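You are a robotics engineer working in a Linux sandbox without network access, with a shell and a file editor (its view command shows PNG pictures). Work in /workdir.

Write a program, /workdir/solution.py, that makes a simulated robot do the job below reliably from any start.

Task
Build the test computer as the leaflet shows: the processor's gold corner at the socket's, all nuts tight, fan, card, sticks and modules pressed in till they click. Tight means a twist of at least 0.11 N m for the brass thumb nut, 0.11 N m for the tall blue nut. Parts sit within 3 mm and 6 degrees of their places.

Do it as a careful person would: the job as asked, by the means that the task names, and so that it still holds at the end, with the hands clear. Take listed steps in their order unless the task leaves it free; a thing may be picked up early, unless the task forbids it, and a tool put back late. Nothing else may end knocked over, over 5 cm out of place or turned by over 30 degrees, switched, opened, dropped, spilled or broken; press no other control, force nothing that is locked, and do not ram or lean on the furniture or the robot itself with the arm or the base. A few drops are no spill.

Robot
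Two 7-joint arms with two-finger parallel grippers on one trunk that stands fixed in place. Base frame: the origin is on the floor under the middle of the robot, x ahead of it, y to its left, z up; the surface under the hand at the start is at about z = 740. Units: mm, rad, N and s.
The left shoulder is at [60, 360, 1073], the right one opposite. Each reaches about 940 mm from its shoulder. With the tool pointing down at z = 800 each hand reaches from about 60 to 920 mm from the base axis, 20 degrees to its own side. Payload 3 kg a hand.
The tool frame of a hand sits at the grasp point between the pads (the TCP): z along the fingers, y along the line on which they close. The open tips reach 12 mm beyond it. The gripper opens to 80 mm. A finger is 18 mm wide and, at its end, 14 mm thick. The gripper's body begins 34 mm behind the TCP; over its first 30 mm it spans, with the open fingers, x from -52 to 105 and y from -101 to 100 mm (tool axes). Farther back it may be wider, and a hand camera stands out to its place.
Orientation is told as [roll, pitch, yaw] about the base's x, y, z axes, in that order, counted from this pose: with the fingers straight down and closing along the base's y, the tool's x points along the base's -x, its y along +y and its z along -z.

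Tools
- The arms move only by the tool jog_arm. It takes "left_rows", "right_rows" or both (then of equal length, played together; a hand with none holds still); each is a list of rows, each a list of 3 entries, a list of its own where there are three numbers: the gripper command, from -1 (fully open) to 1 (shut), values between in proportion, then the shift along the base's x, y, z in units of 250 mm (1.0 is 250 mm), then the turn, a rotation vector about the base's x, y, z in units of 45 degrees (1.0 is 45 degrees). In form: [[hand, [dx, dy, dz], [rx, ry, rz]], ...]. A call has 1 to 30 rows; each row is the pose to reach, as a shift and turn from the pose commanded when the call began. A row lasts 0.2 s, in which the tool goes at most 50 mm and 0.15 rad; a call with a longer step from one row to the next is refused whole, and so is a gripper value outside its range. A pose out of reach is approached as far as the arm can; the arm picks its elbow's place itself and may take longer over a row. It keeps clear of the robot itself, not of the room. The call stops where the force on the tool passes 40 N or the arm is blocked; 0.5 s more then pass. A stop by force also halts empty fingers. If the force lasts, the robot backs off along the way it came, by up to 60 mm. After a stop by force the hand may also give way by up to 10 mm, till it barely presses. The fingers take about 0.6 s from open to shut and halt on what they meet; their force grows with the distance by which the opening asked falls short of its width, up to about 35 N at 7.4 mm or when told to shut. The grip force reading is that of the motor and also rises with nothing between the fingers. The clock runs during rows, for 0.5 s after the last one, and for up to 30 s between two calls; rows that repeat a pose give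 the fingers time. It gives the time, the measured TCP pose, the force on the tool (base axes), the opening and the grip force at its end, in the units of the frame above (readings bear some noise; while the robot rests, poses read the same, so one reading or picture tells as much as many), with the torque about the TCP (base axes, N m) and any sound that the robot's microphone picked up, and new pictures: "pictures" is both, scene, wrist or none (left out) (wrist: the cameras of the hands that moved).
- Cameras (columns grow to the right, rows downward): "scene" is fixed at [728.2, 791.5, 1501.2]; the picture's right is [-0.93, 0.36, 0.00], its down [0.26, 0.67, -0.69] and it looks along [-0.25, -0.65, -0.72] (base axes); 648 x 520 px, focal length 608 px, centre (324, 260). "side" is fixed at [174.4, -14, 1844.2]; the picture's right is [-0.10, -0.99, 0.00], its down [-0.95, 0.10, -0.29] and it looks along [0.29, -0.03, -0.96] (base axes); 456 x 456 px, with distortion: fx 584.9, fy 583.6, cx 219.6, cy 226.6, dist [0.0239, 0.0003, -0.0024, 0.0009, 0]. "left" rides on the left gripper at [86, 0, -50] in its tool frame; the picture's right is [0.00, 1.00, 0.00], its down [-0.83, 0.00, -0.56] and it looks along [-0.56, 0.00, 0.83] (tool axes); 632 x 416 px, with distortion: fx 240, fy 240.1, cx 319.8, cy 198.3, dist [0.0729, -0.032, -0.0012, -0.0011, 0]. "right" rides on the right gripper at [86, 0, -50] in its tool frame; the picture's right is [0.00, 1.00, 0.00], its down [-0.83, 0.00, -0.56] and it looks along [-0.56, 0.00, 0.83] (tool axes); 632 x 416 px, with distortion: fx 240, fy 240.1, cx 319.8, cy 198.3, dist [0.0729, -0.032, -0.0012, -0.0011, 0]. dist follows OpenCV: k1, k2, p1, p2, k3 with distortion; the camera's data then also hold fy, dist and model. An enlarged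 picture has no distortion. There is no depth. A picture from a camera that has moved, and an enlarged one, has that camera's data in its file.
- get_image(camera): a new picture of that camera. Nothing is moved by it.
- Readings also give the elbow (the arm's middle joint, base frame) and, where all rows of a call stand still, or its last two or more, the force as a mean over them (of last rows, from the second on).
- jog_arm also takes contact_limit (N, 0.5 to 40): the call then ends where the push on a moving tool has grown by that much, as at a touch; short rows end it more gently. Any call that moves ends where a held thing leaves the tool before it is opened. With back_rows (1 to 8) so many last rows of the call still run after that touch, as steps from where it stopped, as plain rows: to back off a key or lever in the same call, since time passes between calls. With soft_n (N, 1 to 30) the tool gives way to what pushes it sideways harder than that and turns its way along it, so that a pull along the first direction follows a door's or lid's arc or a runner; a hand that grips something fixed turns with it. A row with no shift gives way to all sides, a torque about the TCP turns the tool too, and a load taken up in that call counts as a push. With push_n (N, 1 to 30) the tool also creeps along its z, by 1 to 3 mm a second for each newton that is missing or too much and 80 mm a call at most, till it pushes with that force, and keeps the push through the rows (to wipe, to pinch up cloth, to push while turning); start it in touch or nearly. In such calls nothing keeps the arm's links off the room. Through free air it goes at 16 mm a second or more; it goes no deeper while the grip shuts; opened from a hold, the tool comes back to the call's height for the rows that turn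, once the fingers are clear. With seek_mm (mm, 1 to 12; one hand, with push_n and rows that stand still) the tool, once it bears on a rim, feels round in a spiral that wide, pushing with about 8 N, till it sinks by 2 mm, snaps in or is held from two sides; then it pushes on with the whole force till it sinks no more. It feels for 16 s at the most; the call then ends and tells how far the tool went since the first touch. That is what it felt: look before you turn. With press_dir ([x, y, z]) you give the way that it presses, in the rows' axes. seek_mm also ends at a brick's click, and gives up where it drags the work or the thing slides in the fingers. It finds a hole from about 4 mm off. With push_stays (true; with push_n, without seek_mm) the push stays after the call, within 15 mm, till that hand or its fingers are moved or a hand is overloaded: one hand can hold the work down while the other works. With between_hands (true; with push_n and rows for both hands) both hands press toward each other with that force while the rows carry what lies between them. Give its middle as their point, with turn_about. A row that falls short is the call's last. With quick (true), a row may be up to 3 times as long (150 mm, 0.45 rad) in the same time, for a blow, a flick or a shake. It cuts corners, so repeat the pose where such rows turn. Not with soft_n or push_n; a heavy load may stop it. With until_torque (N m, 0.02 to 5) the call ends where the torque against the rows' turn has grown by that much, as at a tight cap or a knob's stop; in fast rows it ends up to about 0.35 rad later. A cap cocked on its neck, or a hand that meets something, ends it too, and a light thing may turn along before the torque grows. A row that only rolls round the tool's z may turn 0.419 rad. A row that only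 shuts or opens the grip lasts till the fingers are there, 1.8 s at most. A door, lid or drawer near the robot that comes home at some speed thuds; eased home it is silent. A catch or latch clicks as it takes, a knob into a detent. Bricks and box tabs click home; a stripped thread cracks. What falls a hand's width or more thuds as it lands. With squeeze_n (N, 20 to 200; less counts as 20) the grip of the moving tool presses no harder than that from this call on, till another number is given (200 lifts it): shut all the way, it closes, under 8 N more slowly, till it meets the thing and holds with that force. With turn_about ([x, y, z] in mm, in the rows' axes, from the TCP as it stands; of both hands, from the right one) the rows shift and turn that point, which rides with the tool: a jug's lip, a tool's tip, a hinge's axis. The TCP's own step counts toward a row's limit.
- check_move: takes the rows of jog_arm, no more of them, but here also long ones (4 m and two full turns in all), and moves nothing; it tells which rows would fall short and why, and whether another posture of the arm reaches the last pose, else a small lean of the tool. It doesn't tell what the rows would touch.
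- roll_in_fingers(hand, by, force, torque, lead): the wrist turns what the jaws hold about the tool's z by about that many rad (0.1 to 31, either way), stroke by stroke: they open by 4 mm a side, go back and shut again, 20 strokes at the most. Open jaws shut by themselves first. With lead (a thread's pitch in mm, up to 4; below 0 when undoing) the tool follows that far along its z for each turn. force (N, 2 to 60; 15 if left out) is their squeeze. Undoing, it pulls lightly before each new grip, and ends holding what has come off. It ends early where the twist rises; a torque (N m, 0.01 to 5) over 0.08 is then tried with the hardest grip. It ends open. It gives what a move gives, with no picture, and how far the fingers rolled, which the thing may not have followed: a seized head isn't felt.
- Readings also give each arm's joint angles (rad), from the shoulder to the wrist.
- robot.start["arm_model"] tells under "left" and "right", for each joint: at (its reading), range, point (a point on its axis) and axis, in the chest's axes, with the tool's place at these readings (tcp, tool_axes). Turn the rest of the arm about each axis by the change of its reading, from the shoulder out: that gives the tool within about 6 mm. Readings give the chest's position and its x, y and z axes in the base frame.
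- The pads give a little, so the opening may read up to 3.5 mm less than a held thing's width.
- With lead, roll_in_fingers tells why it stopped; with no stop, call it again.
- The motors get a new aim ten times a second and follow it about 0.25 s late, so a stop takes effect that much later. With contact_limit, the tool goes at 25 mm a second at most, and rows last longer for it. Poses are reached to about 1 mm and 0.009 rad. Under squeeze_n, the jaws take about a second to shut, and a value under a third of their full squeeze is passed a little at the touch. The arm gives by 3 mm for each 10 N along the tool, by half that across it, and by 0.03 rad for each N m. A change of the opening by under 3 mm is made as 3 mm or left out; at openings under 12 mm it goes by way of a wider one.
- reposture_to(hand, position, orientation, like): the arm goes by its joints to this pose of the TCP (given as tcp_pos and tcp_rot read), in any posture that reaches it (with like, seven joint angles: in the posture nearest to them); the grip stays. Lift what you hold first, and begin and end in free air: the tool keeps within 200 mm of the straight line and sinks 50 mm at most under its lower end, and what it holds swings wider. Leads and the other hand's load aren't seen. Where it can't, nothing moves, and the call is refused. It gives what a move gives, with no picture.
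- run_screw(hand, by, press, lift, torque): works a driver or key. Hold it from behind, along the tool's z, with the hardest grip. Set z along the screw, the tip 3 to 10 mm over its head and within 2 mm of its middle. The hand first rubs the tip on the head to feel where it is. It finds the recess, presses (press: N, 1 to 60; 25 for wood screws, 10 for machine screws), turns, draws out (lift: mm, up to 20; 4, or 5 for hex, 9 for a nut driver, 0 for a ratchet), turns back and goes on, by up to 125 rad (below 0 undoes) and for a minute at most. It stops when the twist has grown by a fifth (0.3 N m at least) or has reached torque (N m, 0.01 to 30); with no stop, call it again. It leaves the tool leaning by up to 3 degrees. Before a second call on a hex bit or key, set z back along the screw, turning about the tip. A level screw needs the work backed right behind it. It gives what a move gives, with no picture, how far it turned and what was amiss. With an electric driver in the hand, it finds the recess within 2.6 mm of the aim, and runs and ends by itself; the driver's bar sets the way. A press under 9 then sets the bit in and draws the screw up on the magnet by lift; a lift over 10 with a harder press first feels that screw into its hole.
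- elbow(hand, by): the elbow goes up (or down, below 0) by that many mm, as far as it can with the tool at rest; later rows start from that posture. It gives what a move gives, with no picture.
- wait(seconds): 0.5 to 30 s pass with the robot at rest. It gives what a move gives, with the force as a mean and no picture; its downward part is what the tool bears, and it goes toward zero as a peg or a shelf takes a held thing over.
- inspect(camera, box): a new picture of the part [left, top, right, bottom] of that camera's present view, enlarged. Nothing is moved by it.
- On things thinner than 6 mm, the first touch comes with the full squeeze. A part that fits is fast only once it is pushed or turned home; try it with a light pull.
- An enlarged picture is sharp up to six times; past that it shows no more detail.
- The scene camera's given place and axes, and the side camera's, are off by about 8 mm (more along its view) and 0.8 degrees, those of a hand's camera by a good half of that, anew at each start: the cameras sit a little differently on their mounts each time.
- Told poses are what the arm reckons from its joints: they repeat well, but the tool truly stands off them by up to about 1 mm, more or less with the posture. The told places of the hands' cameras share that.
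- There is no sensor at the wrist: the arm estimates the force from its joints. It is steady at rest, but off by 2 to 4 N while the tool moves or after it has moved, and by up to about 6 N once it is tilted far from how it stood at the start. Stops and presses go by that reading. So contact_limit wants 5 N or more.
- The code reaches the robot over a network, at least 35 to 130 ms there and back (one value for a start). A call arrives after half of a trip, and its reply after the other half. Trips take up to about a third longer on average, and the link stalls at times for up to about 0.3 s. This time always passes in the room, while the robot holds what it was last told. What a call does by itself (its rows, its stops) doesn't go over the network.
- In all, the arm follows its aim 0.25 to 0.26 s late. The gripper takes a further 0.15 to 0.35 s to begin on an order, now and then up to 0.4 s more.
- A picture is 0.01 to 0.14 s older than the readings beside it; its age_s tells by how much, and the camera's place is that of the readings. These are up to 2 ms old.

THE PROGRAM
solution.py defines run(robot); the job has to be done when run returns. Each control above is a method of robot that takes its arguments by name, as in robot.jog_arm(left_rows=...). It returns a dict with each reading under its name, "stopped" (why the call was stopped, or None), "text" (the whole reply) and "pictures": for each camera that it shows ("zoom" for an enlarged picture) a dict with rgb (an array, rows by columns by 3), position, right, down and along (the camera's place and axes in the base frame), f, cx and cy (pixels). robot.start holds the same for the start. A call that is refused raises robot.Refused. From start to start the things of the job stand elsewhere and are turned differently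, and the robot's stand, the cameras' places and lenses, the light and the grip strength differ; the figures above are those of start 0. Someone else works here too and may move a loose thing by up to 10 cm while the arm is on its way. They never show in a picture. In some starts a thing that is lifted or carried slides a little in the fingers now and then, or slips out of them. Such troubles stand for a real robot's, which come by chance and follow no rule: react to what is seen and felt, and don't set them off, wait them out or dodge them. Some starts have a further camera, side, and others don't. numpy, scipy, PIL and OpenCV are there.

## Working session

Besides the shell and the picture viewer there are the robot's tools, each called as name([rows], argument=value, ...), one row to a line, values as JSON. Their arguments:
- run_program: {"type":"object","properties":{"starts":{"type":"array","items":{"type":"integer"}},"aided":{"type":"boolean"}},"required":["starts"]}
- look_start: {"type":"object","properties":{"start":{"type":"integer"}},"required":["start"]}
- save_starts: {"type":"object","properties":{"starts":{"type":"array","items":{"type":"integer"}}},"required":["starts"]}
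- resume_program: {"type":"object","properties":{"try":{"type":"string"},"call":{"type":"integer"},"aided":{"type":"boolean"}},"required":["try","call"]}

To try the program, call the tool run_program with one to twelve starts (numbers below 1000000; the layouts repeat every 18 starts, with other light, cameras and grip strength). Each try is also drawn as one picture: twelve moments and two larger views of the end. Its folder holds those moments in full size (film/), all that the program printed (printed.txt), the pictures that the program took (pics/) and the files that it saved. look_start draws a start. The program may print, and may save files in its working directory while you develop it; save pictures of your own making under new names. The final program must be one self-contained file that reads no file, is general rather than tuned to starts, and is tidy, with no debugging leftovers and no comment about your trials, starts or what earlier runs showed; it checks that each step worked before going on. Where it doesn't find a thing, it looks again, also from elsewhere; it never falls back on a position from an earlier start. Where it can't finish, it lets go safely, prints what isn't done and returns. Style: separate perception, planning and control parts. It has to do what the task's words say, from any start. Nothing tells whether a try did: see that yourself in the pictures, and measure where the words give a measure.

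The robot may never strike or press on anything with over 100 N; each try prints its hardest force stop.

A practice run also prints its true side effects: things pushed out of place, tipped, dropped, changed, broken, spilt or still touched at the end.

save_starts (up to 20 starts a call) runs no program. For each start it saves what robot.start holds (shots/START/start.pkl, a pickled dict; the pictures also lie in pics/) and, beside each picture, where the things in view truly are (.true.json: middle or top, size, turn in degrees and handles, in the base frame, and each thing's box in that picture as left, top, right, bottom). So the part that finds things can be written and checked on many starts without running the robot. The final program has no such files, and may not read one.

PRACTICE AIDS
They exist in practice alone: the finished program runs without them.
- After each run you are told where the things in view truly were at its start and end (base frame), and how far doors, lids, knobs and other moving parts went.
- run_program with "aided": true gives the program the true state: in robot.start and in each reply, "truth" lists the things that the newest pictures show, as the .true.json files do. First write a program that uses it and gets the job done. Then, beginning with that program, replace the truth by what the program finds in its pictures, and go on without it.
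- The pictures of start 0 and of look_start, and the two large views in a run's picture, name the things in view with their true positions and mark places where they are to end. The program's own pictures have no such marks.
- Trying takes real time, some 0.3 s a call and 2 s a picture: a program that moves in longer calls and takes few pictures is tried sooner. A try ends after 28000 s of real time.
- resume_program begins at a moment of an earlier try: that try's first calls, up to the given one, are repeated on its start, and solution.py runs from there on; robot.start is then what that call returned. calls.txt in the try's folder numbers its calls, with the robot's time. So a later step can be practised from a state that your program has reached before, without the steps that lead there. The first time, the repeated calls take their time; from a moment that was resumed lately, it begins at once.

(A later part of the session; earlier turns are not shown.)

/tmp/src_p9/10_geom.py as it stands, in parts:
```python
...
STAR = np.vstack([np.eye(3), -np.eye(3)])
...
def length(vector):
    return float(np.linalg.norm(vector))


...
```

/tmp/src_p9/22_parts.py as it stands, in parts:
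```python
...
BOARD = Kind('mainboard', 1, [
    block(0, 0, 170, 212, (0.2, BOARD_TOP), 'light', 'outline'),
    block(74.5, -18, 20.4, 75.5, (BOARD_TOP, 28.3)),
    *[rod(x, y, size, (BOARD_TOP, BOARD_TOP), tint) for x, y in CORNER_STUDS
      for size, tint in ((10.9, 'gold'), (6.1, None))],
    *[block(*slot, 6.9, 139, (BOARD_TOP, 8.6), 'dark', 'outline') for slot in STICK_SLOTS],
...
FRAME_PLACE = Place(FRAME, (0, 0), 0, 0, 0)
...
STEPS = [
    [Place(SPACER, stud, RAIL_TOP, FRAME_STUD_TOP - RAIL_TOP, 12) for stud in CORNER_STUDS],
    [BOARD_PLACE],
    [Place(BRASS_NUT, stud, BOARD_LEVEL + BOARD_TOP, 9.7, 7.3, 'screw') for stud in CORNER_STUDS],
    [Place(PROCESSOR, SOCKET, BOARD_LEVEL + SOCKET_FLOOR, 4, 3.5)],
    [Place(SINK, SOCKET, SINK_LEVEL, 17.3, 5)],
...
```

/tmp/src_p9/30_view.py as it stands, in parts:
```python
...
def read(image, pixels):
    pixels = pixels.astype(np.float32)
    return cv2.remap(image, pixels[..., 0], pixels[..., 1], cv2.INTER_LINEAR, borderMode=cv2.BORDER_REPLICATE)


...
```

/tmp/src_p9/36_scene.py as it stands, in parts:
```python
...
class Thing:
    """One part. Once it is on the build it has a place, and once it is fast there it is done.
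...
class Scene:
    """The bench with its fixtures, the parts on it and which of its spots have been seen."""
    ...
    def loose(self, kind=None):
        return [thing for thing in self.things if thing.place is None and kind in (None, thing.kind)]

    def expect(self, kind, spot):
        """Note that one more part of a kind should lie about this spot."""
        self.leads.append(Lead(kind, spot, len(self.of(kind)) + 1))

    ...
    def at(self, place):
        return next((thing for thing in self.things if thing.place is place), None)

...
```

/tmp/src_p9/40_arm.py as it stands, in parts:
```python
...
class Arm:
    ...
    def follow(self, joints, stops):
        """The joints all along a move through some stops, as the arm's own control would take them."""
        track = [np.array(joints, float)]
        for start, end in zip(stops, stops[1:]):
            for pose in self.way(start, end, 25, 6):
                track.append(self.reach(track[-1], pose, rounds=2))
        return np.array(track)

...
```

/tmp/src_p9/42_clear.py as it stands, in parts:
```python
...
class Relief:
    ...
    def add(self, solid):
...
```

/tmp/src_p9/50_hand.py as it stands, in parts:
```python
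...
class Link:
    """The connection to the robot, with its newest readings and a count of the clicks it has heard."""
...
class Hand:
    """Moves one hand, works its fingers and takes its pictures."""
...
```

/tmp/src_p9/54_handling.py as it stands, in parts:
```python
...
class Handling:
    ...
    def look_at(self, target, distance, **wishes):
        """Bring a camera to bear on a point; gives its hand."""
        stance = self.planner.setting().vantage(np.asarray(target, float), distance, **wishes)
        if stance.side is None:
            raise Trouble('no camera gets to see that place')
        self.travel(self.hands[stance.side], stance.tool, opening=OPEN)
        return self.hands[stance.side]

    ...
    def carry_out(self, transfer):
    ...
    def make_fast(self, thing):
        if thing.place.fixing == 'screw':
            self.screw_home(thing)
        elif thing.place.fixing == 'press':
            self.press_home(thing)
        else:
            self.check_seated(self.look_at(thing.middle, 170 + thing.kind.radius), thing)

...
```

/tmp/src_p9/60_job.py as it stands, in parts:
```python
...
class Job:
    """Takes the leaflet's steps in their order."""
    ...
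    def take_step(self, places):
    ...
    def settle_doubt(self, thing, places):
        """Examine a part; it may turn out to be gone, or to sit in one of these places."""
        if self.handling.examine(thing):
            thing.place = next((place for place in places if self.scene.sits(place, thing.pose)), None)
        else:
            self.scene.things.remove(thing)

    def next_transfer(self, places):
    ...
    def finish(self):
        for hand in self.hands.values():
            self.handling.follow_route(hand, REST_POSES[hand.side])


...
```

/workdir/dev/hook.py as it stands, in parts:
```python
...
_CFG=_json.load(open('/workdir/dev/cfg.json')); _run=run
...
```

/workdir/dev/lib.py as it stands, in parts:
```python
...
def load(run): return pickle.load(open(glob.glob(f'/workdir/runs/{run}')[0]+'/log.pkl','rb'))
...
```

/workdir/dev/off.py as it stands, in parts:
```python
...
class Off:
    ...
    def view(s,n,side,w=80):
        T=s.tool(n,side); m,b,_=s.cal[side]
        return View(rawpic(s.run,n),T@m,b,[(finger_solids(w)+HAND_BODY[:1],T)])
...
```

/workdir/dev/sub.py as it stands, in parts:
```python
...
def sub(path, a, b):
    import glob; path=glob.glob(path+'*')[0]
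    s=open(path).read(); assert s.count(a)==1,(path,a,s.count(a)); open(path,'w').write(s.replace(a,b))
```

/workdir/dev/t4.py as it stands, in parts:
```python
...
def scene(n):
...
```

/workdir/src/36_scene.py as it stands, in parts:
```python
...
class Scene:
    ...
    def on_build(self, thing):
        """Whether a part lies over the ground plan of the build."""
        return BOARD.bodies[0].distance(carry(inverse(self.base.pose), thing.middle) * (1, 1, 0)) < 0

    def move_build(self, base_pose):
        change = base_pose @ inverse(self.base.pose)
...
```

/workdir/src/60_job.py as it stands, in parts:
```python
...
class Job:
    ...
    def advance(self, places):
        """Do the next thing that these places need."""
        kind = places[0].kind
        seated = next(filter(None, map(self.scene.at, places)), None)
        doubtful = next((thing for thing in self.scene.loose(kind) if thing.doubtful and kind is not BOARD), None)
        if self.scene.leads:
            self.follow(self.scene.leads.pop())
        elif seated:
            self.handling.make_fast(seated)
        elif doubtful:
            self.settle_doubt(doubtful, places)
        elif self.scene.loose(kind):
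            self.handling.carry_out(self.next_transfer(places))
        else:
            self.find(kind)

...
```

View /workdir/v/a.png

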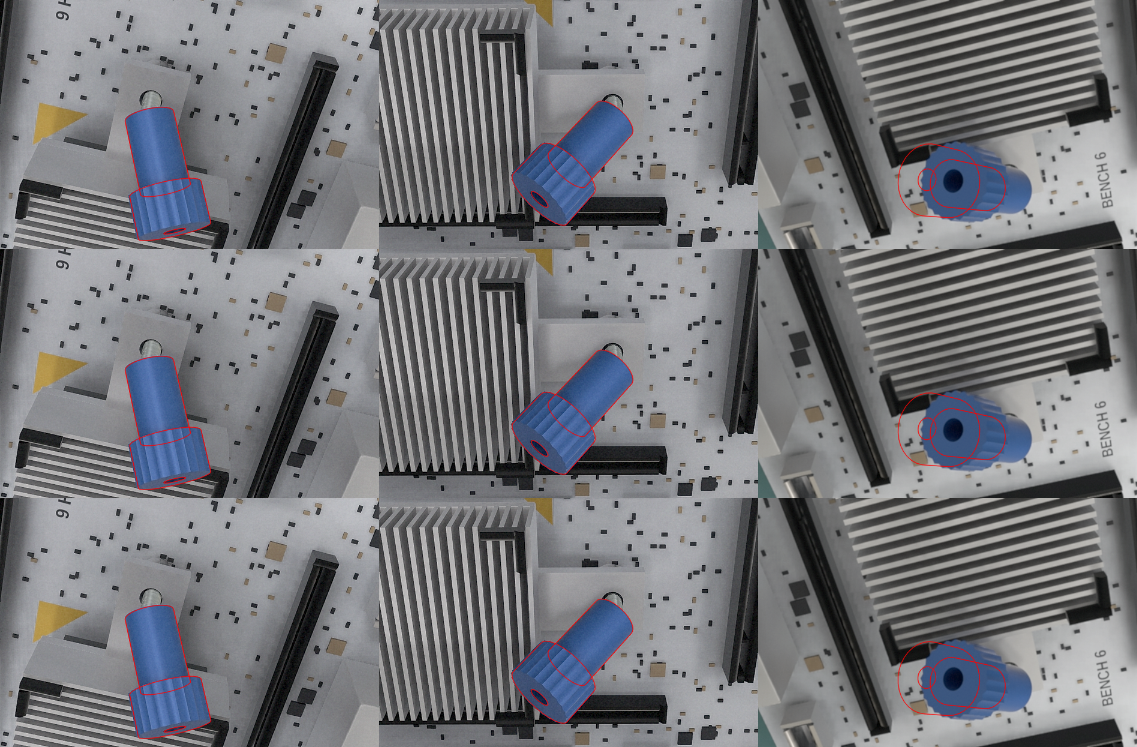

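```bash
cd /workdir; cat > /tmp/e2.py <<'E'
exec(open('/workdir/dev/sub.py').read())
sub('36','''thing.middle) * (1, 1, 0)) < 0

    def move_build''','''thing.middle) * (1, 1, 0)) < 1

    def move_build''')
sub('60','''        """Do the next thing that these places need."""
        kind = places[0].kind
        seated = next(filter(None, map(self.scene.at, places)), None)
        doubtful = next((thing for thing in self.scene.loose(kind) if thing.doubtful and kind is not BOARD), None)
        if self.scene.leads:
            self.follow(self.scene.leads.pop())
        elif seated:
            self.handling.make_fast(seated)
        elif doubtful:
            self.settle_doubt(doubtful, places)
        elif self.scene.loose(kind):
            self.handling.carry_out(self.next_transfer(places))
''','''        """Do the next thing that these places need; a part that lies loose on the build comes first."""
        kind, empty = places[0].kind, [place for place in places if not self.scene.at(place)]
        seated = next(filter(None, map(self.scene.at, places)), None)
        doubtful = next((thing for thing in self.scene.loose(kind) if thing.doubtful and kind is not BOARD), None)
        if self.scene.leads:
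            self.follow(self.scene.leads.pop())
        elif seated and not (empty and any(map(self.scene.on_build, self.scene.loose(kind)))):
            self.handling.make_fast(seated)
        elif doubtful:
            self.settle_doubt(doubtful, empty)
        elif self.scene.loose(kind):
            self.handling.carry_out(self.next_transfer(empty))
''')
E
python3 /tmp/e2.py; grep -n "def distance" -A6 src/10_geom.py
cat > dev/eV.py <<'E'

def run(robot):
    n=_CFG['start']; full=_pk.load(open(f'/workdir/shots/{n}/start.pkl','rb'))
    robot.start={**{k:full[k] for k in('arm_model','chest position')},**robot.start,'pictures':full['pictures']}
    link=Link(robot); hands={s:Hand(link,s) for s in('left','right')}
    for s,(m,b,_) in _pk.load(open(f"/tmp/cal_{_CFG['run']}.pkl",'rb')).items(): hands[s].mount,hands[s].balance=m,b
    tray,lf,base=_pk.load(open(f'/tmp/s{n}.pkl','rb')); scene=Scene(tray,lf); scene.seen[:]=True
    for place in [FRAME_PLACE]+[p for ps in STEPS[:_CFG['steps']] for p in ps]:
        t=Thing(place.kind,base@place.pose); t.place,t.done=place,True; scene.things.append(t)
    job=Job(link,hands,scene); job.planner.busy_side=_CFG['busy']; kind=STEPS[_CFG['steps']][0].kind
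    scene.upset.add(kind); scene.expect(kind,np.array(_CFG['lead'],float))
    try:
        for places in STEPS[:_CFG['upto']]: job.take_step(places)
    except Trouble as e: print('Stopped',e)
    if _CFG.get('audit'):
        for t in [t for t in scene.things if t.place and t.kind is kind]:
            job.handling.look_at(t.middle,220).view(t.middle+15*STAR); print(min(link.readings['truth'],key=lambda q:length(np.array(q['centre'])-t.middle)))
    job.finish()
E
echo '{"start":276,"run":"050_start276","steps":8,"upto":9,"busy":"right","lead":[625,-252,776],"audit":1}' > dev/cfg.json; dev/build.sh dev/hook.py dev/eV.py
```

```text
127:    def distance(self, points):
128-        """A lower bound of each point's distance, negative inside."""
129-        return (points @ self.normals.T - self.levels).max(-1)
130-
131-    def skin(self, gap=3.0):
132-        """Points on the edges, and more sparsely all over the faces."""
133-        points = [np.linspace(start, end, int(length(end - start) / gap) + 2)
```

resume_program(try="050_start276", call=705, aided=true)

```text
start 276: the program ran to its end; ended at 1607 s after 138 calls; force stops 0; side effects: none; picture: runs/052_start276/film.png
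truly, at the start (base frame, mm): small mainboard middle [454.0, 246.0, 765.0], turned 89.0 degrees; orange board spacer middle [568.0, 76.0, 747.0], turned 127.0 degrees; orange board spacer middle [404.0, 114.0, 747.0], turned 77.0 degrees; orange board spacer middle [669.0, 200.0, 747.0], turned -137.0 degrees; orange board spacer middle [383.0, 6.0, 747.0], turned -43.0 degrees; small processor middle [523.0, -260.0, 757.0], turned -90.0 degrees; heat sink middle [408.0, -328.0, 755.0], turned 125.0 degrees; brass thumb nut middle [504.0, 94.0, 747.0], turned 163.0 degrees; brass thumb nut middle [457.0, 48.0, 747.0], turned -26.0 degrees; brass thumb nut middle [446.0, -36.0, 747.0], turned -86.0 degrees; brass thumb nut middle [415.0, 43.0, 747.0], turned -1.0 degrees; tall blue nut middle [451.0, -181.0, 749.0], turned -45.0 degrees; tall blue nut middle [365.0, -121.0, 749.0], turned 76.0 degrees; white sink fan middle [524.0, -376.0, 752.0], turned -93.0 degrees; blue memory stick middle [667.0, -385.0, 762.0], turned -90.0 degrees; blue memory stick middle [625.0, -385.0, 762.0], turned -90.0 degrees
truly, at the end (base frame, mm): small mainboard middle [576.0, -70.0, 797.0], turned -90.0 degrees; orange board spacer middle [651.0, -167.0, 775.0], turned 82.0 degrees; orange board spacer middle [500.0, 26.0, 775.0], turned 67.0 degrees; orange board spacer middle [653.0, 25.0, 775.0], turned -121.0 degrees; orange board spacer middle [499.0, -166.0, 775.0], turned -59.0 degrees; small processor middle [576.0, -89.0, 790.0], turned -90.0 degrees; heat sink middle [577.0, -88.0, 808.0], turned -91.0 degrees; brass thumb nut middle [652.0, 25.0, 791.0], turned 129.0 degrees; brass thumb nut middle [500.0, 26.0, 791.0], turned -99.0 degrees; brass thumb nut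 middle [499.0, -166.0, 791.0], turned -35.0 degrees; brass thumb nut middle [651.0, -167.0, 791.0], turned -25.0 degrees; tall blue nut middle [576.0, -138.0, 817.0], turned -97.0 degrees; tall blue nut middle [576.0, -38.0, 817.0], turned 18.0 degrees; white sink fan middle [577.0, -88.0, 827.0], turned -90.0 degrees; blue memory stick middle [622.0, -89.0, 803.0], turned -90.0 degrees; blue memory stick middle [530.0, -88.0, 803.0], turned -90.0 degrees
{'name': 'tall blue nut', 'centre': [576.0, -38.0, 817.0], 'size': [19.0, 19.0, 31.0], 'yaw': 18.0, 'tilt': 0, 'foot_top_z': [801.0, 832.0]}
```

```bash
cd /workdir; grep -E "==|TRANSFER|TROUBLE|resolve|askew|height|seek|slid|snap|seated|sight| id " runs/052_start276/log.txt | cut -c1-230; cp runs/052_start276/pics/$(ls runs/052_start276/pics | grep png | sort -n | tail -1) v/a.png
```

```text
[0] == network card 1 sim 1322 real 1910 cpu 1
[4] id v2 network card 0.36 [ 584.1 -231.1 745. ] yaw 17 tilt 0
[5] id v3 yellow module 0.64 [ 603. -556.7 746.5] yaw 46 tilt 90
[6] id v4 red module 0.55 [ 515.2 -440.9 745. ] yaw -14 tilt 0
[7] id v5 purple module 0.67 [ 572. -340.6 745. ] yaw -1 tilt 0
[12] id v8 network card 0.22 [ 592.6 -237.2 745. ] yaw 7 tilt 0
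[17] id v11 network card 0.33 [ 613.2 -256.6 747. ] yaw 31 tilt 90
[27] askew v15 network card 0.24 [ 617.8 -256.1 777.3 -29.2 -43.4 2. ]
[27] askew v15 network card 0.31 [ 619.8 -263.1 775.3 -32.7 -40.7 -0.4]
[27] resolve network card False ASKEW [ 600.7 -247.6 794.4] tilt 52 true []
[27] == network card 1 sim 1354 real 1963 cpu 29
[31] id v17 network card 0.43 [ 635.9 -243.8 747. ] yaw 30 tilt 90
[31] == network card 1 sim 1381 real 1978 cpu 31
[40] askew v20 network card 0.15 [ 652.7 -240.2 788.9 -85.8 -16.5 70. ]
[40] askew v20 network card 0.25 [ 617. -268.6 778.1 -60.7 56.9 157. ]
[40] resolve network card False ASKEW [ 600. -249.9 795.6] tilt 56 true []
[40] == network card 1 sim 1395 real 2009 cpu 52
[44] id v22 network card 0.33 [ 585.5 -229.1 745. ] yaw 21 tilt 0
[49] id v24 network card 0.24 [ 627.3 -239.5 752. ] yaw -209 tilt 90
[68] askew v30 network card 0.15 [ 649.4 -229.8 782.4 13.4 -68.3 -74.8]
[68] askew v30 network card 0.35 [ 619.1 -237.4 763.7 57.6 -11.2 -161.1]
[68] resolve network card True ASKEW [ 599.3 -235. 787.6] tilt 40 true []
[68] == network card 1 sim 1458 real 2072 cpu 76
[68] TRANSFER network card right 37.8 (624,-230,811 y16 p-0) -> (443,124,798 y60 p8) ASIDE ROUGH [34.1 -1.5 34.2]
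[75] sight v31 network card 0.15 [ 0. 0. 0. 0. -0. -0.]
[79] height network card -3.1 xy [ 0. -0.]
[79] height network card -3.1 xy [ 0. -0.]
[81] == network card 1 sim 1506 real 2113 cpu 82
[86] id v33 network card 0.73 [443.3 106.1 747. ] yaw 59 tilt 90
[87] == network card 1 sim 1516 real 2121 cpu 83
[97] askew v37 network card 0.65 [443.1 106.4 746.7 -81.7 -46. 45.7]
[97] resolve network card True flat [416.5 122.5 747. ] tilt 90 true []
[97] == network card 1 sim 1535 real 2143 cpu 94
[97] TRANSFER network card right 9.1 (392,91,754 y59 p-8) -> (577,3,839 y-0 p20) PLACE HANDOVER [-40. -7.4 35.6]
[106] sight v39 network card 0.56 [-1.1 0.2 0.7 0.5 0.3 -0.4]
[111] sight v40 network card 0.69 [-1.1 0. 0.8 -0.3 -0.2 -0.3]
[120] sight v41 network card 0.82 [-4.4 -0.1 0.3 0.6 -2.2 0.3]
[124] sight v42 network card 0.82 [ 1.1 0. -0.1 -0. 2.7 0.2]
[128] height network card 6.1 xy [-0.3 -0.4]
[129] l  2r g0 push_n=30 seek_mm=3 > 575.5 4.2 834.0 | -0.7 19.4 -0.5 | F -1 1 0 T -0.10 0.04 0.24 w 13.7 E 219 1263 the left went: [-0.9, 1.1, -7.6] | heard: snap | row 2: SANK/HELD
[129] height network card -1.6 xy [-0.9 0.1]
[133] seated v45 network card 0.77 [ 0.3 -0.5 -0.3 -0.9 -0.4 -0.1]
```

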